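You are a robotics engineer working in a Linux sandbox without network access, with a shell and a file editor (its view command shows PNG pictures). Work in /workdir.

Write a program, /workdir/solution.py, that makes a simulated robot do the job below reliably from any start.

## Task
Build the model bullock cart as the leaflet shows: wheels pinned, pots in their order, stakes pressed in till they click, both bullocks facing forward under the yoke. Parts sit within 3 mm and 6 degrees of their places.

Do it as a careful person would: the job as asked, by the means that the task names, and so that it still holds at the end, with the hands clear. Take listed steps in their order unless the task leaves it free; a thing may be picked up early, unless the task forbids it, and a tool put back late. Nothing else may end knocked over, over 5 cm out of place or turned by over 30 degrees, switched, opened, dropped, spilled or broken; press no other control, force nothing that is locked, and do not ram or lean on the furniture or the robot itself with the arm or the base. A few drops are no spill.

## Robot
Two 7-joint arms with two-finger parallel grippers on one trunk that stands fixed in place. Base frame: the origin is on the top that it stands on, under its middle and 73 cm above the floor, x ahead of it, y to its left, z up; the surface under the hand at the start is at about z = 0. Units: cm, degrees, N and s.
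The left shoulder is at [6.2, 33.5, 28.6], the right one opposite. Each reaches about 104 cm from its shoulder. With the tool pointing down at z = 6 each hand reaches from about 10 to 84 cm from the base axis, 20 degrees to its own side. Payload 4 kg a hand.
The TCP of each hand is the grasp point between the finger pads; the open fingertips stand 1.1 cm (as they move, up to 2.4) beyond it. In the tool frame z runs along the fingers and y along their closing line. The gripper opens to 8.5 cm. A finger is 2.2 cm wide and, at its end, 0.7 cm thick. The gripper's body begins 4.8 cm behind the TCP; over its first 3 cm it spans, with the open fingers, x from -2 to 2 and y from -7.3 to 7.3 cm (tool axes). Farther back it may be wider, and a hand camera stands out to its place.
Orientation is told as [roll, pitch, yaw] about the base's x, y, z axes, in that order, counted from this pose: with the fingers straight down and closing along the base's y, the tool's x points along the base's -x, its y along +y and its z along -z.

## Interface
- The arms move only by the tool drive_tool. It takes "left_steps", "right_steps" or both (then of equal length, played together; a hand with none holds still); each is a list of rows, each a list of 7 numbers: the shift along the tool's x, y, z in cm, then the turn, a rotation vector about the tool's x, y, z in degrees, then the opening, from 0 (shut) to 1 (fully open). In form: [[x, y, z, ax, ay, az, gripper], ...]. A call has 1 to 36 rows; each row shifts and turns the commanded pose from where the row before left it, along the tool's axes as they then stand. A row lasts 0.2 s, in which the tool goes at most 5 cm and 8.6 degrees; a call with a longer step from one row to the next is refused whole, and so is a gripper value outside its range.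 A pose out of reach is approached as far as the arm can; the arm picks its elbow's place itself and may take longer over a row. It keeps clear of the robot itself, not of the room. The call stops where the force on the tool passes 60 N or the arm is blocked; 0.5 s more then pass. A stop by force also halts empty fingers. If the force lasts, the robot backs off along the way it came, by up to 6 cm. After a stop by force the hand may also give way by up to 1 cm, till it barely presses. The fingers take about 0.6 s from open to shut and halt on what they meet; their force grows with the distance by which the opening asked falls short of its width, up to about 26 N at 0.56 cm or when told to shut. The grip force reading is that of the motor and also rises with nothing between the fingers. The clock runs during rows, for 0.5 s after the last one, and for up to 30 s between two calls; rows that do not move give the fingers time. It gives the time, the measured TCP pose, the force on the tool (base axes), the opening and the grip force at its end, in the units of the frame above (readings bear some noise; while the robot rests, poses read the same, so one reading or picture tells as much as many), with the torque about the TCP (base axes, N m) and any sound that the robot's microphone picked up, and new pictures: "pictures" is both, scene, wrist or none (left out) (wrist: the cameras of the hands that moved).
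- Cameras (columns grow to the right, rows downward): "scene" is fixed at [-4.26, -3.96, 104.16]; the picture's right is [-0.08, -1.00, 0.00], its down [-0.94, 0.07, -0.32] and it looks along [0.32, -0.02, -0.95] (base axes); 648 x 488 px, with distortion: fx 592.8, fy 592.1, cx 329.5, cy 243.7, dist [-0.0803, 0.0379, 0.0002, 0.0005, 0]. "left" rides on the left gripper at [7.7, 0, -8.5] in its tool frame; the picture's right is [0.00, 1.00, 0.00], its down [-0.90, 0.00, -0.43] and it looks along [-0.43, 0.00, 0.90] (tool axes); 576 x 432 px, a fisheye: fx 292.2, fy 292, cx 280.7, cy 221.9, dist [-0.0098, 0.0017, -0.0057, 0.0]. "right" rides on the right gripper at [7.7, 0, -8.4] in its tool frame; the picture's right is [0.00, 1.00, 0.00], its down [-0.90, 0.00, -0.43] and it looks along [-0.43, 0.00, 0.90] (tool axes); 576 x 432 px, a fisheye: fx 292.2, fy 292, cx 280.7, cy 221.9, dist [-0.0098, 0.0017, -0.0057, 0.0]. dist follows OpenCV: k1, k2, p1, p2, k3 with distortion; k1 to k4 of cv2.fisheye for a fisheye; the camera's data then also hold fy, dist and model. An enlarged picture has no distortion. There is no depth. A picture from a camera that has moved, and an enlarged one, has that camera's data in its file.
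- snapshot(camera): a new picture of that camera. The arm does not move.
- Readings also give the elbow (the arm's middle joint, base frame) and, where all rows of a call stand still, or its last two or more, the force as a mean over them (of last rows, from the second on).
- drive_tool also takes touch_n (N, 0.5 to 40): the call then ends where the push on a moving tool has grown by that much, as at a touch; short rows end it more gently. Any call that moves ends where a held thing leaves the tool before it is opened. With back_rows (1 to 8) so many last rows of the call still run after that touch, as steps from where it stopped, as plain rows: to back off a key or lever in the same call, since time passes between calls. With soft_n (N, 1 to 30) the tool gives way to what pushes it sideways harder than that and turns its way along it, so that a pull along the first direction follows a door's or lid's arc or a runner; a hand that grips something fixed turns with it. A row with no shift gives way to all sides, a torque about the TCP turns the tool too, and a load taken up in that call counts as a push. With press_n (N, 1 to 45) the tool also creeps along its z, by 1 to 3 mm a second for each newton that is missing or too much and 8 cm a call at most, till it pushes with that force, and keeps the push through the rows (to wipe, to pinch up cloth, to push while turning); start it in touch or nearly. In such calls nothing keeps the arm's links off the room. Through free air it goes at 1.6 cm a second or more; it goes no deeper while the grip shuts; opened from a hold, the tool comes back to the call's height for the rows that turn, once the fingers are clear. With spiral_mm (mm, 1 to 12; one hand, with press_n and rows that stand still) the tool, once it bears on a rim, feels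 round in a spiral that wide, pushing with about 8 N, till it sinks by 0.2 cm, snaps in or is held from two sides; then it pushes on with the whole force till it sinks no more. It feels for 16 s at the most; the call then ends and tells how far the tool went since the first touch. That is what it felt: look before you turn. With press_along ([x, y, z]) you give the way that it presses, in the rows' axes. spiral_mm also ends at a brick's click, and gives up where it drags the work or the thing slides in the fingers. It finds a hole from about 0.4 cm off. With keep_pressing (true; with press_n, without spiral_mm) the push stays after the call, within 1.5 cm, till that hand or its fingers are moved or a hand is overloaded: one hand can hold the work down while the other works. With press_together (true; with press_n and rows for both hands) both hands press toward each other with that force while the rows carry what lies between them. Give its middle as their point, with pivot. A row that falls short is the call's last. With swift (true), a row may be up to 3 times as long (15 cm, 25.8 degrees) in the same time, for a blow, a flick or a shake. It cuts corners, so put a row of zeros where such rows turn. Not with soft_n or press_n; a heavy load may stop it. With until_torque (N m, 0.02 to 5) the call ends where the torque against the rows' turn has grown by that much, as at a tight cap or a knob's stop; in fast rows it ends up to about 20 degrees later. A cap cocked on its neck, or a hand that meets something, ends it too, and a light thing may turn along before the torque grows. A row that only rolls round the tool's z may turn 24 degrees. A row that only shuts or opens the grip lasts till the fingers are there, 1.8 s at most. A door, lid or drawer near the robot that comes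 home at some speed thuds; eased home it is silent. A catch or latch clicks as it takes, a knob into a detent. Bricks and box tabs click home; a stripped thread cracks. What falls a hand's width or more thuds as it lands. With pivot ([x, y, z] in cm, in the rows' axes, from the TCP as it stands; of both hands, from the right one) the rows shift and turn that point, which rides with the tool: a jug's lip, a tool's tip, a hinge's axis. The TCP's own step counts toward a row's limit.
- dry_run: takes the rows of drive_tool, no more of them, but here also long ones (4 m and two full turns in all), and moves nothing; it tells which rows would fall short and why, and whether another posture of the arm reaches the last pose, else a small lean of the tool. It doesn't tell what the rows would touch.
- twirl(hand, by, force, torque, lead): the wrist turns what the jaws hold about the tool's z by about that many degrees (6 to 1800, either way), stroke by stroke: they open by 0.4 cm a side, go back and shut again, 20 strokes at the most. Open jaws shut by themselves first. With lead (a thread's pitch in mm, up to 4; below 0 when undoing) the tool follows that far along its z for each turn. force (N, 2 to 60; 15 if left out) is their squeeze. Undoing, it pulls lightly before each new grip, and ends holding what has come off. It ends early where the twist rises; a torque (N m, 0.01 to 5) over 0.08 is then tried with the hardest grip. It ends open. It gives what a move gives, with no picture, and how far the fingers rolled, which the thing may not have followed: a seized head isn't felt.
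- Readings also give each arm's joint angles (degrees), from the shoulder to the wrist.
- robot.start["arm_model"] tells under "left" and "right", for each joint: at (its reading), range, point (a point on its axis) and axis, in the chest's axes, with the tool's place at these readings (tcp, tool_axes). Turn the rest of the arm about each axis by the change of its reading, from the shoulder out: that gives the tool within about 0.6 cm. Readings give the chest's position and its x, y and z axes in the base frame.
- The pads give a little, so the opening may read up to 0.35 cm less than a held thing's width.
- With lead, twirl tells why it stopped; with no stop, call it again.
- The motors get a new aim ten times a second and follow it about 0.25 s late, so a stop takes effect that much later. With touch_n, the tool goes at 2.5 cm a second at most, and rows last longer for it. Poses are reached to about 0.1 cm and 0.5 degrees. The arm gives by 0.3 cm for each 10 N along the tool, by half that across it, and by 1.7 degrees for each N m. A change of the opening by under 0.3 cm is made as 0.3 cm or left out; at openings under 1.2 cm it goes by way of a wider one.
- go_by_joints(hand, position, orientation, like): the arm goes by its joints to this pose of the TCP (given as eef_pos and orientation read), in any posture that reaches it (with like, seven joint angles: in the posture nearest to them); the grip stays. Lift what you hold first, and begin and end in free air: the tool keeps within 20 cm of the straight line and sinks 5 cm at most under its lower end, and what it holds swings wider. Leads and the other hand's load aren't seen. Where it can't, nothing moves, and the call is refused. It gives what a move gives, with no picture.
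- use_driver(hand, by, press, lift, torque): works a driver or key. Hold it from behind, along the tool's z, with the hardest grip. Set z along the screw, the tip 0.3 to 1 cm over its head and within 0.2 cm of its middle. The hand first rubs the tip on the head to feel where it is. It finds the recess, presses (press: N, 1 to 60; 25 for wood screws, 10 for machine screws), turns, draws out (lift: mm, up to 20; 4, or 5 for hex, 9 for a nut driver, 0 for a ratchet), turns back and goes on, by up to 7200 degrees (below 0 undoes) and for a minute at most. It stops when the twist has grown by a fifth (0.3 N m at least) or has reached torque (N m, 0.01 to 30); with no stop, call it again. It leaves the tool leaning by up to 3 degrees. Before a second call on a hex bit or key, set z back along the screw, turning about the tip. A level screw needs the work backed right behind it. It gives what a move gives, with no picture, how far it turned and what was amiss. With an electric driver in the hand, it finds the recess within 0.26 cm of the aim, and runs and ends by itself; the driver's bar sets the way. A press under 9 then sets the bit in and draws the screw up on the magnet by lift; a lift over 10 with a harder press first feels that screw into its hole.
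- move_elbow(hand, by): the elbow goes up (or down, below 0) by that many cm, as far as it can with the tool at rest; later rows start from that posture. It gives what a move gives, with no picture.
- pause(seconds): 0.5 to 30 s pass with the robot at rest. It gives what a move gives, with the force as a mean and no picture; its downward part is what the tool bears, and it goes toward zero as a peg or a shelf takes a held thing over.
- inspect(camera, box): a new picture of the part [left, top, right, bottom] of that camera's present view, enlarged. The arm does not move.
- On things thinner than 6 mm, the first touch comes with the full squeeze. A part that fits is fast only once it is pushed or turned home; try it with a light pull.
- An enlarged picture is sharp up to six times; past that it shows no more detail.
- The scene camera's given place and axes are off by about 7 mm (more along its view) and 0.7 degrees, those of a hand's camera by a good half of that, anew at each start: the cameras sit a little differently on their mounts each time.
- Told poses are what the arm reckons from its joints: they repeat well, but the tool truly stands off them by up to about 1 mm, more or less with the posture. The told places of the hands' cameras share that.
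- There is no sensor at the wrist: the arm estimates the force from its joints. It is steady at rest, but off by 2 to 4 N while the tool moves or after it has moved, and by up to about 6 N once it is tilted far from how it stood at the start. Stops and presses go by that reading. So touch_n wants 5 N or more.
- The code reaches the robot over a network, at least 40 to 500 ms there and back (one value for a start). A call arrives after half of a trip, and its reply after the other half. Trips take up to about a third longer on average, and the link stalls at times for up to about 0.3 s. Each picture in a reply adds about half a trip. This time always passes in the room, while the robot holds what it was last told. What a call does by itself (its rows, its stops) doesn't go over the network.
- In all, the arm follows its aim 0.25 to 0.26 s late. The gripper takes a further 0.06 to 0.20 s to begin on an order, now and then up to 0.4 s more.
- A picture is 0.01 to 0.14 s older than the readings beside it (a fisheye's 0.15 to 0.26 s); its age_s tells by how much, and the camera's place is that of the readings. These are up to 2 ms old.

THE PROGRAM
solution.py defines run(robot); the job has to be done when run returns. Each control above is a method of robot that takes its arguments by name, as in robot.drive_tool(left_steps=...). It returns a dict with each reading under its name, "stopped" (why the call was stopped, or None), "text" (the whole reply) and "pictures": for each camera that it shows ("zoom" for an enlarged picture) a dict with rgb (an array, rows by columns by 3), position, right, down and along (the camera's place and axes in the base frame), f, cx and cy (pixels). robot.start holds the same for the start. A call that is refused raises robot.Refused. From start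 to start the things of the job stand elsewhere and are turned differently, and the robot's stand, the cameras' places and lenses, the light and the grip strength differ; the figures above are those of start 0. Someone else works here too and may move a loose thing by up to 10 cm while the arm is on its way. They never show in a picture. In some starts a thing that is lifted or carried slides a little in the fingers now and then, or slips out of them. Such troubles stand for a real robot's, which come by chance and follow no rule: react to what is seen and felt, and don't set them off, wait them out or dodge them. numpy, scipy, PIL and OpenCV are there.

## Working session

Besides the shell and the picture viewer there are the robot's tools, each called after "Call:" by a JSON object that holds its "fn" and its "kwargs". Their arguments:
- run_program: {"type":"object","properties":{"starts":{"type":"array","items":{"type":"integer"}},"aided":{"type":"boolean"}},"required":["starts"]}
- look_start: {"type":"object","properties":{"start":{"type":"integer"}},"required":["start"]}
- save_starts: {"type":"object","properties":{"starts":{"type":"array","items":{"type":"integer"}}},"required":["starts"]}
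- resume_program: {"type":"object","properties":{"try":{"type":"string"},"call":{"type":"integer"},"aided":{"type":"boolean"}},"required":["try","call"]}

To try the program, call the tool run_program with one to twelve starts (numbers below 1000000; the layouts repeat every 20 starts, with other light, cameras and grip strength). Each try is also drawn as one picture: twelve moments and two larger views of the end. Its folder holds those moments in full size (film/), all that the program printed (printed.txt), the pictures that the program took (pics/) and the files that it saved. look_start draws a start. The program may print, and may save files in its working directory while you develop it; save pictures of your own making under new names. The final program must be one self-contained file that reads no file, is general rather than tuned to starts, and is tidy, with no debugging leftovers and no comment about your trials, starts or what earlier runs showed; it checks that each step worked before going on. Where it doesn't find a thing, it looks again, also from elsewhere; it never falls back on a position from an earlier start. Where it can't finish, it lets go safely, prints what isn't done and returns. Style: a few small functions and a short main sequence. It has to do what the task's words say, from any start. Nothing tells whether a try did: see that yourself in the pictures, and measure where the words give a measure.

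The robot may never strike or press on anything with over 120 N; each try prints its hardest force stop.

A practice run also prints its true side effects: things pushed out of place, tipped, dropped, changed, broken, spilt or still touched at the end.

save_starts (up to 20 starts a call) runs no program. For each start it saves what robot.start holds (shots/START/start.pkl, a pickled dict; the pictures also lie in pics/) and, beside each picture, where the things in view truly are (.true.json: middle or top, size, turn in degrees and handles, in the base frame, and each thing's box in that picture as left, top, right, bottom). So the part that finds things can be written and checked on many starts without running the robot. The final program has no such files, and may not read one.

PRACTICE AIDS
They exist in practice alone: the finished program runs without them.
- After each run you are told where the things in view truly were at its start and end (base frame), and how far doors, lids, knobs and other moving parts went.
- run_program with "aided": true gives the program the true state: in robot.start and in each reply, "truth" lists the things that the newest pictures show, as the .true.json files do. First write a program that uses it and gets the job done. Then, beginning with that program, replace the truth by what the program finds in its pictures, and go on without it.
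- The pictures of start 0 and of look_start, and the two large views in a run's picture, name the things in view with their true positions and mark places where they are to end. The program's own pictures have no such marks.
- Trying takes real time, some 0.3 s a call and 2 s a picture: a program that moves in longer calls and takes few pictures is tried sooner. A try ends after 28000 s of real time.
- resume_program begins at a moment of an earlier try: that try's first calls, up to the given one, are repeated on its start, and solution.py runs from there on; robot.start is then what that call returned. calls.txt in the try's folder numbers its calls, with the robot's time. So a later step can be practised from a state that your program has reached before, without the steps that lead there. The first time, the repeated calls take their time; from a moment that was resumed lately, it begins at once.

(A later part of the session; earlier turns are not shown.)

Call:
{"fn": "run_program", "kwargs": {"starts": [100,101,102,103,104,105,106,107,108,109]}}

```text
start 100: the program ran to its end; ended at 1196 s after 800 calls; force stops 0; side effects: none; picture: runs/036_start100/film.png
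truly, at the start (base frame, cm): cart body middle [30.3, -5.1, 4.8], turned -90.0 degrees; cart wheel middle [21.8, 20.5, 5.1], turned -5.0 degrees; brass linchpin middle [27.0, 25.5, 2.2], turned -5.0 degrees; side rail middle [26.8, -42.2, 1.1], turned 0.0 degrees; toy bullock middle [25.4, -33.4, 5.1], turned 0.0 degrees; cart wheel middle [35.7, 19.2, 5.1], turned -5.0 degrees; brass linchpin middle [31.4, 25.1, 2.2], turned -5.0 degrees; side rail middle [26.8, -38.0, 1.1], turned 0.0 degrees; toy bullock middle [25.4, -28.2, 5.1], turned 0.0 degrees; orange pot middle [42.3, -29.0, 3.1], turned 0.0 degrees; purple pot middle [42.3, -41.4, 3.1], turned 0.0 degrees; teal pot middle [42.3, -35.2, 3.1], turned 0.0 degrees; red yoke middle [37.4, -32.7, 1.1], turned 0.0 degrees; yellow stake middle [18.9, 33.0, 3.5], turned -5.0 degrees; yellow stake middle [23.3, 32.6, 3.5], turned -5.0 degrees; yellow stake middle [27.7, 32.2, 3.5], turned -5.0 degrees
truly, at the end (base frame, cm): cart body middle [30.3, -5.1, 4.8], turned -90.0 degrees; cart wheel middle [36.0, 3.5, 6.3], turned -90.0 degrees; brass linchpin middle [22.6, 3.4, 6.8], turned 175.0 degrees; side rail middle [27.0, 3.4, 12.3], turned 90.0 degrees; toy bullock middle [34.2, -12.6, 6.1], turned -89.0 degrees; cart wheel middle [24.5, 3.4, 6.3], turned -90.0 degrees; brass linchpin middle [37.9, 3.4, 6.8], turned -6.0 degrees; side rail middle [33.4, 3.5, 12.3], turned 90.0 degrees; toy bullock middle [26.6, -12.6, 6.1], turned -90.0 degrees; orange pot middle [30.1, 8.1, 10.2], turned 60.0 degrees; purple pot middle [30.2, 3.4, 10.2], turned 80.0 degrees; teal pot middle [30.3, -1.2, 10.2], turned 60.0 degrees; red yoke middle [30.3, -14.9, 8.7], turned -89.0 degrees; yellow stake middle [33.5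, -2.6, 10.4], turned -16.0 degrees; yellow stake middle [33.4, 3.4, 10.4], turned -27.0 degrees; yellow stake middle [33.4, 9.4, 10.4], turned -36.0 degrees
Trying again: the purple pot is not where it was.
Trying again: the rail slipped from the right hand's grip.

start 101: the program ran to its end; ended at 993 s after 683 calls; force stops 0; side effects: none; picture: runs/036_start101/film.png
truly, at the start (base frame, cm): cart body middle [35.4, -4.0, 4.8], turned -83.0 degrees; cart wheel middle [23.8, 20.3, 5.1], turned 2.0 degrees; brass linchpin middle [28.4, 25.9, 2.2], turned 2.0 degrees; side rail middle [26.5, -42.3, 1.1], turned 3.0 degrees; toy bullock middle [24.6, -33.6, 5.1], turned 3.0 degrees; cart wheel middle [37.8, 20.7, 5.1], turned 2.0 degrees; brass linchpin middle [32.8, 26.0, 2.2], turned 2.0 degrees; side rail middle [26.2, -38.2, 1.1], turned 3.0 degrees; toy bullock middle [24.3, -28.4, 5.1], turned 3.0 degrees; orange pot middle [41.3, -28.4, 3.1], turned 3.0 degrees; purple pot middle [41.9, -40.7, 3.1], turned 3.0 degrees; teal pot middle [41.6, -34.5, 3.1], turned 3.0 degrees; red yoke middle [36.6, -32.3, 1.1], turned 3.0 degrees; yellow stake middle [19.5, 32.3, 3.5], turned 2.0 degrees; yellow stake middle [23.8, 32.5, 3.5], turned 2.0 degrees; yellow stake middle [28.2, 32.6, 3.5], turned 2.0 degrees
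truly, at the end (base frame, cm): cart body middle [35.4, -4.0, 4.8], turned -83.0 degrees; cart wheel middle [40.2, 5.1, 6.3], turned -83.0 degrees; brass linchpin middle [26.9, 3.6, 6.8], turned -168.0 degrees; side rail middle [31.2, 4.1, 12.3], turned 97.0 degrees; toy bullock middle [40.1, -11.0, 6.1], turned -83.0 degrees; cart wheel middle [28.8, 3.8, 6.3], turned -84.0 degrees; brass linchpin middle [42.1, 5.3, 6.8], turned 22.0 degrees; side rail middle [37.6, 4.9, 12.3], turned 97.0 degrees; toy bullock middle [32.6, -11.9, 6.1], turned -83.0 degrees; orange pot middle [33.9, 9.0, 10.2], turned 40.0 degrees; purple pot middle [34.4, 4.4, 10.2], turned 70.0 degrees; teal pot middle [35.0, -0.1, 10.2], turned 55.0 degrees; red yoke middle [36.6, -13.7, 8.7], turned 96.0 degrees; yellow stake middle [38.3, -1.1, 10.4], turned 38.0 degrees; yellow stake middle [37.6, 4.8, 10.4], turned -7.0 degrees; yellow stake middle [37.0, 10.8, 10.4], turned -4.0 degrees

start 102: the program ran to its end; ended at 943 s after 703 calls; force stops 0; side effects: none; picture: runs/036_start102/film.png
truly, at the start (base frame, cm): cart body middle [35.8, -4.5, 4.8], turned 93.0 degrees; cart wheel middle [22.6, 21.0, 5.1], turned 0.0 degrees; brass linchpin middle [27.4, 26.5, 2.2], turned 0.0 degrees; side rail middle [26.0, -41.8, 1.1], turned 0.0 degrees; toy bullock middle [24.5, -33.0, 5.1], turned 0.0 degrees; cart wheel middle [36.6, 21.0, 5.1], turned 0.0 degrees; brass linchpin middle [31.8, 26.5, 2.2], turned 0.0 degrees; side rail middle [26.0, -37.6, 1.1], turned 0.0 degrees; toy bullock middle [24.5, -27.8, 5.1], turned 0.0 degrees; orange pot middle [41.5, -28.6, 3.1], turned 0.0 degrees; purple pot middle [41.5, -41.0, 3.1], turned 0.0 degrees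; teal pot middle [41.5, -34.8, 3.1], turned 0.0 degrees; red yoke middle [36.6, -32.3, 1.1], turned 0.0 degrees; yellow stake middle [18.6, 33.2, 3.5], turned 0.0 degrees; yellow stake middle [23.0, 33.2, 3.5], turned 0.0 degrees; yellow stake middle [27.4, 33.2, 3.5], turned 0.0 degrees
truly, at the end (base frame, cm): cart body middle [35.8, -4.5, 4.8], turned 92.0 degrees; cart wheel middle [30.4, -13.3, 6.3], turned -88.0 degrees; brass linchpin middle [28.5, -13.3, 6.8], turned -178.0 degrees; side rail middle [39.4, -12.9, 12.3], turned -88.0 degrees; toy bullock middle [31.6, 2.8, 6.1], turned 92.0 degrees; cart wheel middle [41.9, -12.8, 6.3], turned -88.0 degrees; brass linchpin middle [43.8, -12.7, 6.8], turned 17.0 degrees; side rail middle [33.0, -13.2, 12.3], turned -88.0 degrees; toy bullock middle [39.3, 3.1, 6.1], turned 92.0 degrees; orange pot middle [36.4, -17.6, 10.2], turned 18.0 degrees; purple pot middle [36.0, -13.0, 10.2], turned 48.0 degrees; teal pot middle [36.0, -8.4, 10.2], turned 47.0 degrees; red yoke middle [35.4, 5.3, 8.7], turned -88.0 degrees; yellow stake middle [32.7, -7.2, 10.4], turned -177.0 degrees; yellow stake middle [32.9, -13.2, 10.4], turned -177.0 degrees; yellow stake middle [33.2, -19.1, 10.4], turned -178.0 degrees

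start 103: the program ran to its end; ended at 1033 s after 772 calls; force stops 0; side effects: none; picture: runs/036_start103/film.png
truly, at the start (base frame, cm): cart body middle [35.5, 0.6, 4.8], turned -96.0 degrees; cart wheel middle [29.8, 25.7, 5.1], turned 2.0 degrees; brass linchpin middle [34.3, 31.4, 2.2], turned 2.0 degrees; side rail middle [31.6, -39.5, 1.1], turned 5.0 degrees; toy bullock middle [29.4, -30.9, 5.1], turned 5.0 degrees; cart wheel middle [43.7, 26.2, 5.1], turned 2.0 degrees; brass linchpin middle [38.7, 31.5, 2.2], turned 2.0 degrees; side rail middle [31.3, -35.4, 1.1], turned 5.0 degrees; toy bullock middle [29.0, -25.7, 5.1], turned 5.0 degrees; orange pot middle [46.0, -25.1, 3.1], turned 5.0 degrees; purple pot middle [47.0, -37.4, 3.1], turned 5.0 degrees; teal pot middle [46.5, -31.3, 3.1], turned 5.0 degrees; red yoke middle [41.4, -29.2, 1.1], turned 5.0 degrees; yellow stake middle [25.3, 37.7, 3.5], turned 2.0 degrees; yellow stake middle [29.7, 37.9, 3.5], turned 2.0 degrees; yellow stake middle [34.1, 38.1, 3.5], turned 2.0 degrees
truly, at the end (base frame, cm): cart body middle [35.5, 0.6, 4.8], turned -96.0 degrees; cart wheel middle [42.0, 8.5, 6.3], turned -96.0 degrees; brass linchpin middle [44.0, 8.3, 6.8], turned -3.0 degrees; side rail middle [33.1, 9.4, 12.3], turned 85.0 degrees; toy bullock middle [31.1, -6.6, 6.1], turned -96.0 degrees; cart wheel middle [30.7, 9.6, 6.3], turned -96.0 degrees; brass linchpin middle [28.8, 9.8, 6.8], turned 55.0 degrees; side rail middle [39.5, 8.7, 12.3], turned 84.0 degrees; toy bullock middle [38.6, -7.2, 6.1], turned -96.0 degrees; orange pot middle [36.7, 13.6, 10.2], turned 59.0 degrees; purple pot middle [36.3, 9.1, 10.2], turned 64.0 degrees; teal pot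 middle [35.9, 4.5, 10.2], turned 59.0 degrees; red yoke middle [34.5, -9.1, 8.7], turned -95.0 degrees; yellow stake middle [39.0, 2.8, 10.4], turned -34.0 degrees; yellow stake middle [39.5, 8.8, 10.4], turned -64.0 degrees; yellow stake middle [40.1, 14.8, 10.4], turned -19.0 degrees
Trying again: the purple pot is not where it was.
Trying again: the rail slipped from the right hand's grip.

start 104: the program ran to its end; ended at 949 s after 753 calls; force stops 0; side effects: none; picture: runs/036_start104/film.png
truly, at the start (base frame, cm): cart body middle [36.1, -14.9, 4.8], turned -94.0 degrees; cart wheel middle [29.8, 9.2, 5.1], turned 5.0 degrees; brass linchpin middle [34.1, 15.1, 2.2], turned 5.0 degrees; side rail middle [31.7, -54.5, 1.1], turned 5.0 degrees; toy bullock middle [29.5, -45.9, 5.1], turned 5.0 degrees; cart wheel middle [43.7, 10.5, 5.1], turned 5.0 degrees; brass linchpin middle [38.4, 15.5, 2.2], turned 5.0 degrees; side rail middle [31.3, -50.3, 1.1], turned 5.0 degrees; toy bullock middle [29.1, -40.7, 5.1], turned 5.0 degrees; orange pot middle [46.0, -40.1, 3.1], turned 5.0 degrees; purple pot middle [47.1, -52.4, 3.1], turned 5.0 degrees; teal pot middle [46.6, -46.2, 3.1], turned 5.0 degrees; red yoke middle [41.5, -44.2, 1.1], turned 5.0 degrees; yellow stake middle [24.7, 20.9, 3.5], turned 5.0 degrees; yellow stake middle [29.0, 21.4, 3.5], turned 5.0 degrees; yellow stake middle [33.4, 21.8, 3.5], turned 5.0 degrees
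truly, at the end (base frame, cm): cart body middle [36.1, -14.9, 4.8], turned -93.0 degrees; cart wheel middle [42.3, -6.7, 6.3], turned -93.0 degrees; brass linchpin middle [44.3, -6.8, 6.8], turned 32.0 degrees; side rail middle [33.5, -6.1, 12.3], turned 86.0 degrees; toy bullock middle [31.8, -22.1, 6.1], turned -93.0 degrees; cart wheel middle [30.9, -6.0, 6.3], turned -93.0 degrees; brass linchpin middle [29.0, -5.9, 6.8], turned 32.0 degrees; side rail middle [39.7, -6.6, 12.3], turned 87.0 degrees; toy bullock middle [39.5, -22.6, 6.1], turned -94.0 degrees; orange pot middle [36.8, -1.7, 10.2], turned 62.0 degrees; purple pot middle [36.5, -6.3, 10.2], turned 76.0 degrees; teal pot middle [36.2, -10.9, 10.2], turned 61.0 degrees; red yoke middle [35.5, -24.7, 8.7], turned 87.0 degrees; yellow stake middle [39.4, -12.6, 10.4], turned -11.0 degrees; yellow stake middle [39.8, -6.6, 10.4], turned 1.0 degrees; yellow stake middle [40.2, -0.6, 10.4], turned 51.0 degrees
Trying again: the wheel does not sit right.

start 105: the program ran to its end; ended at 867 s after 709 calls; force stops 0; side effects: none; picture: runs/036_start105/film.png
truly, at the start (base frame, cm): cart body middle [32.0, 0.3, 4.8], turned -102.0 degrees; cart wheel middle [24.8, 24.8, 5.1], turned 0.0 degrees; brass linchpin middle [29.6, 30.3, 2.2], turned 0.0 degrees; side rail middle [25.8, -37.3, 1.1], turned 1.0 degrees; toy bullock middle [24.3, -28.5, 5.1], turned 1.0 degrees; cart wheel middle [38.8, 24.8, 5.1], turned 0.0 degrees; brass linchpin middle [34.0, 30.3, 2.2], turned 0.0 degrees; side rail middle [25.8, -33.1, 1.1], turned 1.0 degrees; toy bullock middle [24.2, -23.3, 5.1], turned 1.0 degrees; orange pot middle [41.2, -23.9, 3.1], turned 1.0 degrees; purple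 pot middle [41.3, -36.3, 3.1], turned 1.0 degrees; teal pot middle [41.2, -30.1, 3.1], turned 1.0 degrees; red yoke middle [36.3, -27.6, 1.1], turned 1.0 degrees; yellow stake middle [20.8, 37.0, 3.5], turned 0.0 degrees; yellow stake middle [25.2, 37.0, 3.5], turned 0.0 degrees; yellow stake middle [29.6, 37.0, 3.5], turned 0.0 degrees
truly, at the end (base frame, cm): cart body middle [32.0, 0.3, 4.8], turned -102.0 degrees; cart wheel middle [39.4, 7.4, 6.3], turned -102.0 degrees; brass linchpin middle [41.2, 7.0, 6.8], turned -25.0 degrees; side rail middle [30.6, 9.3, 12.3], turned 78.0 degrees; toy bullock middle [34.2, -7.8, 6.1], turned -102.0 degrees; cart wheel middle [28.2, 9.8, 6.3], turned -102.0 degrees; brass linchpin middle [26.4, 10.1, 6.8], turned 168.0 degrees; side rail middle [36.9, 7.9, 12.3], turned 78.0 degrees; toy bullock middle [26.8, -6.4, 6.1], turned -102.0 degrees; orange pot middle [34.7, 13.0, 10.2], turned 49.0 degrees; purple pot middle [33.8, 8.6, 10.2], turned 64.0 degrees; teal pot middle [32.9, 4.0, 10.2], turned 48.0 degrees; red yoke middle [30.0, -9.3, 8.7], turned -102.0 degrees; yellow stake middle [35.7, 2.0, 10.4], turned -42.0 degrees; yellow stake middle [36.9, 7.9, 10.4], turned -28.0 degrees; yellow stake middle [38.2, 13.8, 10.4], turned -42.0 degrees

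start 106: the program ran to its end; ended at 1113 s after 690 calls; force stops 0; side effects: none; picture: runs/036_start106/film.png
truly, at the start (base frame, cm): cart body middle [37.1, -3.7, 4.8], turned -87.0 degrees; cart wheel middle [28.2, 20.7, 5.1], turned -1.0 degrees; brass linchpin middle [33.1, 26.1, 2.2], turned -1.0 degrees; side rail middle [31.3, -41.6, 1.1], turned -1.0 degrees; toy bullock middle [29.9, -32.8, 5.1], turned -1.0 degrees; cart wheel middle [42.2, 20.5, 5.1], turned -1.0 degrees; brass linchpin middle [37.5, 26.1, 2.2], turned -1.0 degrees; side rail middle [31.3, -37.4, 1.1], turned -1.0 degrees; toy bullock middle [30.0, -27.6, 5.1], turned -1.0 degrees; orange pot middle [46.9, -28.6, 3.1], turned -1.0 degrees; purple pot middle [46.8, -41.0, 3.1], turned -1.0 degrees; teal pot middle [46.8, -34.8, 3.1], turned -1.0 degrees; red yoke middle [42.0, -32.2, 1.1], turned -1.0 degrees; yellow stake middle [24.5, 33.0, 3.5], turned -1.0 degrees; yellow stake middle [28.9, 32.9, 3.5], turned -1.0 degrees; yellow stake middle [33.3, 32.8, 3.5], turned -1.0 degrees
truly, at the end (base frame, cm): cart body middle [37.1, -3.7, 4.8], turned -87.0 degrees; cart wheel middle [42.5, 5.0, 6.3], turned -87.0 degrees; brass linchpin middle [44.4, 5.1, 6.8], turned 16.0 degrees; side rail middle [33.6, 4.5, 12.3], turned 93.0 degrees; toy bullock middle [41.2, -11.1, 6.1], turned -88.0 degrees; cart wheel middle [31.0, 4.5, 6.3], turned -87.0 degrees; brass linchpin middle [29.1, 4.4, 6.8], turned -43.0 degrees; side rail middle [39.9, 4.8, 12.3], turned 93.0 degrees; toy bullock middle [33.6, -11.4, 6.1], turned -87.0 degrees; orange pot middle [36.4, 9.4, 10.2], turned 47.0 degrees; purple pot middle [36.7, 4.8, 10.2], turned 62.0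 degrees; teal pot middle [36.9, 0.1, 10.2], turned 47.0 degrees; red yoke middle [37.6, -13.5, 8.7], turned -87.0 degrees; yellow stake middle [40.2, -1.1, 10.4], turned -1.0 degrees; yellow stake middle [39.9, 4.9, 10.4], turned -44.0 degrees; yellow stake middle [39.7, 10.9, 10.4], turned 0.0 degrees

start 107: the program ran to its end; ended at 946 s after 755 calls; force stops 0; side effects: none; picture: runs/036_start107/film.png
truly, at the start (base frame, cm): cart body middle [38.0, -13.0, 4.8], turned -90.0 degrees; cart wheel middle [27.6, 10.5, 5.1], turned -1.0 degrees; brass linchpin middle [32.4, 15.9, 2.2], turned -1.0 degrees; side rail middle [31.5, -54.5, 1.1], turned 7.0 degrees; toy bullock middle [29.0, -45.9, 5.1], turned 7.0 degrees; cart wheel middle [41.6, 10.2, 5.1], turned -1.0 degrees; brass linchpin middle [36.8, 15.8, 2.2], turned -1.0 degrees; side rail middle [31.0, -50.3, 1.1], turned 7.0 degrees; toy bullock middle [28.4, -40.7, 5.1], turned 7.0 degrees; orange pot middle [45.3, -39.5, 3.1], turned 7.0 degrees; purple pot middle [46.8, -51.9, 3.1], turned 7.0 degrees; teal pot middle [46.0, -45.7, 3.1], turned 7.0 degrees; red yoke middle [40.9, -43.8, 1.1], turned 7.0 degrees; yellow stake middle [23.8, 22.7, 3.5], turned -1.0 degrees; yellow stake middle [28.2, 22.7, 3.5], turned -1.0 degrees; yellow stake middle [32.6, 22.6, 3.5], turned -1.0 degrees
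truly, at the end (base frame, cm): cart body middle [38.0, -13.0, 4.8], turned -90.0 degrees; cart wheel middle [43.7, -4.5, 6.3], turned -90.0 degrees; brass linchpin middle [45.7, -4.5, 6.8], turned 29.0 degrees; side rail middle [34.8, -4.6, 12.3], turned 90.0 degrees; toy bullock middle [34.3, -20.6, 6.1], turned -90.0 degrees; cart wheel middle [32.3, -4.6, 6.3], turned -90.0 degrees; brass linchpin middle [30.4, -4.6, 6.8], turned -6.0 degrees; side rail middle [41.2, -4.6, 12.3], turned 91.0 degrees; toy bullock middle [41.8, -20.5, 6.1], turned -90.0 degrees; orange pot middle [37.9, 0.0, 10.2], turned 66.0 degrees; purple pot middle [37.9, -4.6, 10.2], turned 82.0 degrees; teal pot middle [38.0, -9.0, 10.2], turned 52.0 degrees; red yoke middle [38.1, -22.8, 8.7], turned 90.0 degrees; yellow stake middle [41.2, -10.5, 10.4], turned 15.0 degrees; yellow stake middle [41.2, -4.5, 10.4], turned -1.0 degrees; yellow stake middle [41.2, 1.5, 10.4], turned 43.0 degrees
Trying again: the rail slipped from the right hand's grip.

start 108: the program ran to its end; ended at 1031 s after 756 calls; force stops 0; side effects: none; picture: runs/036_start108/film.png
truly, at the start (base frame, cm): cart body middle [34.5, -10.2, 4.8], turned -84.0 degrees; cart wheel middle [22.3, 14.8, 5.1], turned -3.0 degrees; brass linchpin middle [27.4, 20.1, 2.2], turned -3.0 degrees; side rail middle [26.8, -47.2, 1.1], turned 0.0 degrees; toy bullock middle [25.4, -38.4, 5.1], turned 0.0 degrees; cart wheel middle [36.3, 14.1, 5.1], turned -3.0 degrees; brass linchpin middle [31.8, 19.8, 2.2], turned -3.0 degrees; side rail middle [26.8, -43.0, 1.1], turned 0.0 degrees; toy bullock middle [25.4, -33.2, 5.1], turned 0.0 degrees; orange pot middle [42.3, -34.0, 3.1], turned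 0.0 degrees; purple pot middle [42.3, -46.4, 3.1], turned 0.0 degrees; teal pot middle [42.3, -40.2, 3.1], turned 0.0 degrees; red yoke middle [37.4, -37.7, 1.1], turned 0.0 degrees; yellow stake middle [19.0, 27.2, 3.5], turned -3.0 degrees; yellow stake middle [23.4, 27.0, 3.5], turned -3.0 degrees; yellow stake middle [27.8, 26.8, 3.5], turned -3.0 degrees
truly, at the end (base frame, cm): cart body middle [34.5, -10.2, 4.8], turned -84.0 degrees; cart wheel middle [39.3, -1.1, 6.3], turned -84.0 degrees; brass linchpin middle [26.0, -2.6, 6.8], turned -161.0 degrees; side rail middle [30.3, -2.0, 12.3], turned -84.0 degrees; toy bullock middle [31.5, -18.0, 6.1], turned -84.0 degrees; cart wheel middle [27.9, -2.3, 6.3], turned -84.0 degrees; brass linchpin middle [41.1, -0.9, 6.8], turned 33.0 degrees; side rail middle [36.8, -1.4, 12.3], turned 97.0 degrees; toy bullock middle [39.1, -17.3, 6.1], turned -84.0 degrees; orange pot middle [33.0, 2.8, 10.2], turned 51.0 degrees; purple pot middle [33.5, -1.7, 10.2], turned 66.0 degrees; teal pot middle [34.1, -6.3, 10.2], turned 51.0 degrees; red yoke middle [35.5, -19.9, 8.7], turned 96.0 degrees; yellow stake middle [37.4, -7.3, 10.4], turned 2.0 degrees; yellow stake middle [36.7, -1.4, 10.4], turned 3.0 degrees; yellow stake middle [36.1, 4.6, 10.4], turned -11.0 degrees
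Trying again: the rail slipped from the right hand's grip.

start 109: the program ran to its end; ended at 1104 s after 703 calls; force stops 0; side effects: none; picture: runs/036_start109/film.png
truly, at the start (base frame, cm): cart body middle [28.5, -15.0, 4.8], turned -82.0 degrees; cart wheel middle [17.8, 11.2, 5.1], turned -4.0 degrees; brass linchpin middle [22.9, 16.4, 2.2], turned -4.0 degrees; side rail middle [21.8, -52.2, 1.1], turned 0.0 degrees; toy bullock middle [20.4, -43.4, 5.1], turned 0.0 degrees; cart wheel middle [31.7, 10.2, 5.1], turned -4.0 degrees; brass linchpin middle [27.3, 16.1, 2.2], turned -4.0 degrees; side rail middle [21.8, -48.0, 1.1], turned 0.0 degrees; toy bullock middle [20.4, -38.2, 5.1], turned 0.0 degrees; orange pot middle [37.3, -39.0, 3.1], turned 0.0 degrees; purple pot middle [37.3, -51.4, 3.1], turned 0.0 degrees; teal pot middle [37.3, -45.2, 3.1], turned 0.0 degrees; red yoke middle [32.4, -42.7, 1.1], turned 0.0 degrees; yellow stake middle [14.7, 23.7, 3.5], turned -4.0 degrees; yellow stake middle [19.0, 23.4, 3.5], turned -4.0 degrees; yellow stake middle [23.4, 23.1, 3.5], turned -4.0 degrees
truly, at the end (base frame, cm): cart body middle [28.5, -15.0, 4.8], turned -82.0 degrees; cart wheel middle [33.0, -5.8, 6.3], turned -82.0 degrees; brass linchpin middle [34.9, -5.5, 6.8], turned 34.0 degrees; side rail middle [24.1, -7.0, 12.3], turned 98.0 degrees; toy bullock middle [25.8, -22.9, 6.1], turned -82.0 degrees; cart wheel middle [21.7, -7.3, 6.3], turned -82.0 degrees; brass linchpin middle [19.8, -7.6, 6.8], turned -131.0 degrees; side rail middle [30.4, -6.2, 12.3], turned 98.0 degrees; toy bullock middle [33.2, -21.9, 6.1], turned -83.0 degrees; orange pot middle [26.8, -2.0, 10.2], turned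 68.0 degrees; purple pot middle [27.4, -6.6, 10.2], turned 83.0 degrees; teal pot middle [28.0, -11.1, 10.2], turned 67.0 degrees; red yoke middle [29.9, -24.7, 8.7], turned 97.0 degrees; yellow stake middle [31.3, -12.1, 10.4], turned 33.0 degrees; yellow stake middle [30.5, -6.1, 10.4], turned 34.0 degrees; yellow stake middle [29.7, -0.2, 10.4], turned 19.0 degrees
```

```bash
cd /workdir; cat dev/ends.py; ls runs/036_start100; ls runs/036_start100/pics | wc -l; cat dev/leans.py; df -h /workdir | tail -1
```

```text
# ends.py: checks pasted end positions.  line: start | cart x y h | name x y z [h] ; ...
import sys,numpy as np
P={'w':[(0,s*5.7,6.3) for s in(-1,1)],'p':[(0,s*7.65,6.8) for s in(-1,1)],'r':[(0,s*3.2,12.3) for s in(-1,1)],'b':[(16.0,s*3.8,6.1) for s in(-1,1)],
   'O':[(-4.6,0,10.2)],'P':[(0,0,10.2)],'T':[(4.6,0,10.2)],'y':[(18.3,0,8.7)],'s':[(x,s*3.2,10.4) for x in(-6,0,6) for s in(-1,1)]}
for line in sys.stdin:
    if not line.strip(): continue
    n,c,rest=line.split('|'); x,y,h=map(float,c.split()); items=[i.split() for i in rest.split(';')]
    best=None
    for dh in np.arange(-.5,.51,.1):   # the told heading is rounded to a degree
        a=np.radians(h+dh); R=np.array([[np.cos(a),np.sin(a)],[-np.sin(a),np.cos(a)]]); E=[]
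        for k,*v in items:
            v=list(map(float,v)); q=np.r_[R@(np.array(v[:2])-[x,y])+[8.5,0],v[2]]; E.append((round(float(np.linalg.norm(np.array(P[k])-q,axis=1).min()),2),k))
        s=sum(e*e for e,_ in E)
        if best is None or s<best[0]: best=(s,E)
    print(n,len(items),'worst',sorted(best[1],reverse=True)[:3])
calls.txt
film
film.png
pics
printed.txt
solution.py
512
# last measured lean of each pin across the axle (and the true tilt where the run was aided)
exec(open('/workdir/dev/lib.py').read())
for d in sorted(glob.glob(f'/workdir/runs/{sys.argv[1]}*')):
    n=d.split('/')[-1]; FF=fits(n); best={}
    for f in FF:
        if f['kind']=='linchpin' and f['args'] and f['args'][0]==TOPPLED and f['mark']>best.get(f['call'],{'mark':0})['mark']: best[f['call']]=f
    last=list(best.values())[-2:]; out=[]
    T={}
    if len(sys.argv)>2:
        g=open(d+'/replies.pkl','rb'); pickle.load(g); i=0
        while True:
            try: r=pickle.load(g)[2]
            except EOFError: break
            i+=1
            if i in [f['call'] for f in last]: T[i]=[t for t in r.get('truth',[]) if t['name']=='brass linchpin']
    for f in last:
        t=min(T.get(f['call'],[]),key=lambda t:np.linalg.norm(np.array(t['centre'])-f['after'][:3,3]),default={})
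        out.append((round(float(np.degrees(f['after'][:3,2]@f['before'][:3,0])),1),t.get('tilt')))
    print(n,out,'looks',len(best))
/dev/vda        252G   23G   59G  28% /
```

View /workdir/runs/036_start100/film.png

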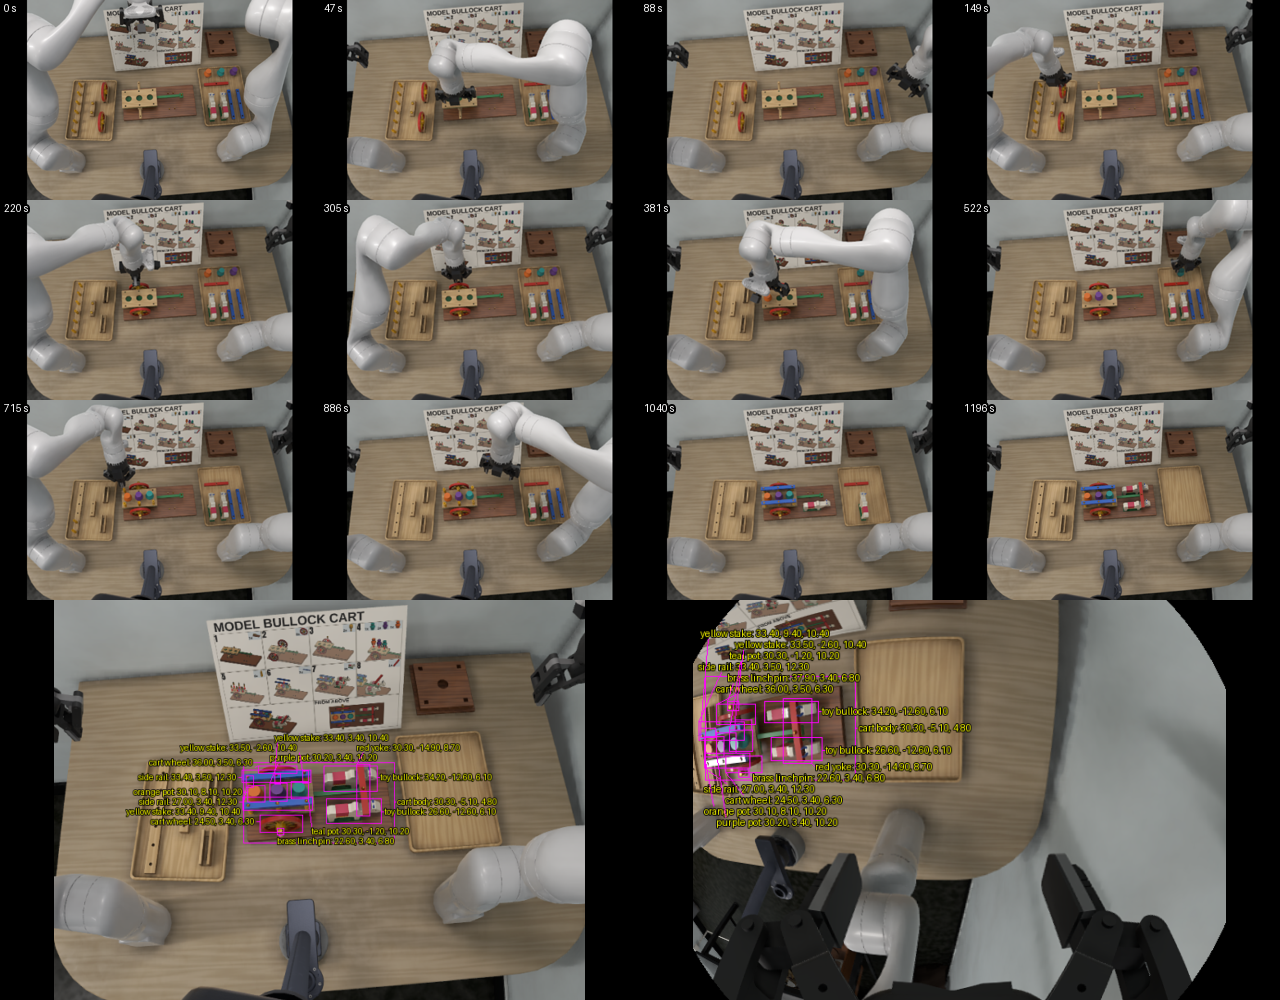

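```bash
cd /workdir; python3 dev/ends.py <<'EOF'
100|30.3 -5.1 -90|w 36.0 3.5 6.3;p 22.6 3.4 6.8;r 27.0 3.4 12.3;b 34.2 -12.6 6.1;w 24.5 3.4 6.3;p 37.9 3.4 6.8;r 33.4 3.5 12.3;b 26.6 -12.6 6.1;O 30.1 8.1 10.2;P 30.2 3.4 10.2;T 30.3 -1.2 10.2;y 30.3 -14.9 8.7;s 33.5 -2.6 10.4;s 33.4 3.4 10.4;s 33.4 9.4 10.4
101|35.4 -4.0 -83|w 40.2 5.1 6.3;p 26.9 3.6 6.8;r 31.2 4.1 12.3;b 40.1 -11.0 6.1;w 28.8 3.8 6.3;p 42.1 5.3 6.8;r 37.6 4.9 12.3;b 32.6 -11.9 6.1;O 33.9 9.0 10.2;P 34.4 4.4 10.2;T 35.0 -0.1 10.2;y 36.6 -13.7 8.7;s 38.3 -1.1 10.4;s 37.6 4.8 10.4;s 37.0 10.8 10.4
102|35.8 -4.5 92|w 30.4 -13.3 6.3;p 28.5 -13.3 6.8;r 39.4 -12.9 12.3;b 31.6 2.8 6.1;w 41.9 -12.8 6.3;p 43.8 -12.7 6.8;r 33.0 -13.2 12.3;b 39.3 3.1 6.1;O 36.4 -17.6 10.2;P 36.0 -13.0 10.2;T 36.0 -8.4 10.2;y 35.4 5.3 8.7;s 32.7 -7.2 10.4;s 32.9 -13.2 10.4;s 33.2 -19.1 10.4
103|35.5 0.6 -96|w 42.0 8.5 6.3;p 44.0 8.3 6.8;r 33.1 9.4 12.3;b 31.1 -6.6 6.1;w 30.7 9.6 6.3;p 28.8 9.8 6.8;r 39.5 8.7 12.3;b 38.6 -7.2 6.1;O 36.7 13.6 10.2;P 36.3 9.1 10.2;T 35.9 4.5 10.2;y 34.5 -9.1 8.7;s 39.0 2.8 10.4;s 39.5 8.8 10.4;s 40.1 14.8 10.4
104|36.1 -14.9 -93|w 42.3 -6.7 6.3;p 44.3 -6.8 6.8;r 33.5 -6.1 12.3;b 31.8 -22.1 6.1;w 30.9 -6.0 6.3;p 29.0 -5.9 6.8;r 39.7 -6.6 12.3;b 39.5 -22.6 6.1;O 36.8 -1.7 10.2;P 36.5 -6.3 10.2;T 36.2 -10.9 10.2;y 35.5 -24.7 8.7;s 39.4 -12.6 10.4;s 39.8 -6.6 10.4;s 40.2 -0.6 10.4
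105|32.0 0.3 -102|w 39.4 7.4 6.3;p 41.2 7.0 6.8;r 30.6 9.3 12.3;b 34.2 -7.8 6.1;w 28.2 9.8 6.3;p 26.4 10.1 6.8;r 36.9 7.9 12.3;b 26.8 -6.4 6.1;O 34.7 13.0 10.2;P 33.8 8.6 10.2;T 32.9 4.0 10.2;y 30.0 -9.3 8.7;s 35.7 2.0 10.4;s 36.9 7.9 10.4;s 38.2 13.8 10.4
106|37.1 -3.7 -87|w 42.5 5.0 6.3;p 44.4 5.1 6.8;r 33.6 4.5 12.3;b 41.2 -11.1 6.1;w 31.0 4.5 6.3;p 29.1 4.4 6.8;r 39.9 4.8 12.3;b 33.6 -11.4 6.1;O 36.4 9.4 10.2;P 36.7 4.8 10.2;T 36.9 0.1 10.2;y 37.6 -13.5 8.7;s 40.2 -1.1 10.4;s 39.9 4.9 10.4;s 39.7 10.9 10.4
107|38.0 -13.0 -90|w 43.7 -4.5 6.3;p 45.7 -4.5 6.8;r 34.8 -4.6 12.3;b 34.3 -20.6 6.1;w 32.3 -4.6 6.3;p 30.4 -4.6 6.8;r 41.2 -4.6 12.3;b 41.8 -20.5 6.1;O 37.9 0.0 10.2;P 37.9 -4.6 10.2;T 38.0 -9.0 10.2;y 38.1 -22.8 8.7;s 41.2 -10.5 10.4;s 41.2 -4.5 10.4;s 41.2 1.5 10.4
108|34.5 -10.2 -84|w 39.3 -1.1 6.3;p 26.0 -2.6 6.8;r 30.3 -2.0 12.3;b 31.5 -18.0 6.1;w 27.9 -2.3 6.3;p 41.1 -0.9 6.8;r 36.8 -1.4 12.3;b 39.1 -17.3 6.1;O 33.0 2.8 10.2;P 33.5 -1.7 10.2;T 34.1 -6.3 10.2;y 35.5 -19.9 8.7;s 37.4 -7.3 10.4;s 36.7 -1.4 10.4;s 36.1 4.6 10.4
109|28.5 -15.0 -82|w 33.0 -5.8 6.3;p 34.9 -5.5 6.8;r 24.1 -7.0 12.3;b 25.8 -22.9 6.1;w 21.7 -7.3 6.3;p 19.8 -7.6 6.8;r 30.4 -6.2 12.3;b 33.2 -21.9 6.1;O 26.8 -2.0 10.2;P 27.4 -6.6 10.2;T 28.0 -11.1 10.2;y 29.9 -24.7 8.7;s 31.3 -12.1 10.4;s 30.5 -6.1 10.4;s 29.7 -0.2 10.4
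EOF
ls runs/036_start100/pics | tail -24; tail -40 runs/036_start100/calls.txt; grep -c "" runs/036_start10*/printed.txt
```

```text
100 15 worst [(0.15, 'O'), (0.09, 'r'), (0.08, 'w')]
101 15 worst [(0.11, 'w'), (0.11, 'b'), (0.09, 's')]
102 15 worst [(0.16, 'P'), (0.1, 'b'), (0.09, 'w')]
103 15 worst [(0.14, 'b'), (0.1, 'p'), (0.08, 'y')]
104 15 worst [(0.17, 'r'), (0.16, 'T'), (0.14, 'P')]
105 15 worst [(0.19, 'b'), (0.15, 'p'), (0.14, 'T')]
106 15 worst [(0.17, 'r'), (0.13, 'r'), (0.13, 'O')]
107 15 worst [(0.12, 'r'), (0.12, 'P'), (0.11, 'p')]
108 15 worst [(0.13, 'r'), (0.09, 'y'), (0.09, 'b')]
109 15 worst [(0.13, 'r'), (0.08, 'r'), (0.08, 'b')]
806_right.json
806_right.png
807_zoom.json
807_zoom.png
814_right.json
814_right.png
815_zoom.json
815_zoom.png
822_right.json
822_right.png
823_zoom.json
823_zoom.png
829_right.json
829_right.png
835_right.json
835_right.png
839_right.json
839_right.png
843_right.json
843_right.png
848_right.json
848_right.png
852_right.json
852_right.png
761 1117.7 s inspect
762 1119.4 s drive_tool
763 1120.8 s drive_tool
764 1122.0 s move_elbow
765 1129.9 s drive_tool
766 1131.1 s drive_tool
767 1132.0 s drive_tool
768 1132.2 s snapshot
769 1132.6 s inspect
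770 1134.4 s drive_tool
771 1135.8 s drive_tool
772 1143.8 s drive_tool
773 1144.9 s drive_tool
774 1145.8 s drive_tool
775 1146.0 s snapshot
776 1147.2 s drive_tool
777 1155.2 s drive_tool
778 1157.9 s drive_tool
779 1158.8 s drive_tool
780 1159.0 s snapshot
781 1160.2 s drive_tool
782 1163.7 s drive_tool
783 1164.6 s drive_tool
784 1164.8 s snapshot
785 1165.9 s drive_tool
786 1169.7 s drive_tool
787 1170.6 s drive_tool
788 1170.8 s snapshot
789 1171.9 s drive_tool
790 1179.9 s drive_tool
791 1180.8 s drive_tool
792 1181.7 s drive_tool
793 1181.9 s snapshot
794 1183.0 s drive_tool
795 1185.5 s drive_tool
796 1186.5 s drive_tool
797 1186.7 s snapshot
798 1191.0 s drive_tool
799 1191.9 s drive_tool
800 1195.8 s drive_tool
runs/036_start100/printed.txt:2
runs/036_start101/printed.txt:0
runs/036_start102/printed.txt:0
runs/036_start103/printed.txt:2
runs/036_start104/printed.txt:1
runs/036_start105/printed.txt:0
runs/036_start106/printed.txt:0
runs/036_start107/printed.txt:1
runs/036_start108/printed.txt:1
runs/036_start109/printed.txt:0
```

```bash
cd /workdir; python3 - <<'EOF'
import glob,cv2,numpy as np
rows=[]
for n in range(100,110):
    d=f'runs/036_start{n}/pics/'
    key=lambda f:int(f.split('/')[-1].split('_')[0])
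    z=sorted(glob.glob(d+'*_zoom.png'),key=key)[-2:]
    w=sorted(glob.glob(d+'*_left.png')+glob.glob(d+'*_right.png'),key=key)[-6:]
    ims=[cv2.resize(cv2.rotate(cv2.imread(f),cv2.ROTATE_180)[100:432,40:540],(362,240)) for f in (w[1],w[4])]
    ims+=[cv2.resize(cv2.rotate(cv2.imread(f),cv2.ROTATE_180),(240,240)) for f in z]
    r=np.hstack(ims); cv2.putText(r,str(n),(4,22),0,0.8,(0,255,255),2); rows.append(r)
cv2.imwrite('v/end_a.png',np.vstack(rows[:5])); cv2.imwrite('v/end_b.png',np.vstack(rows[5:]))
EOF
```

```text
(no output)
```

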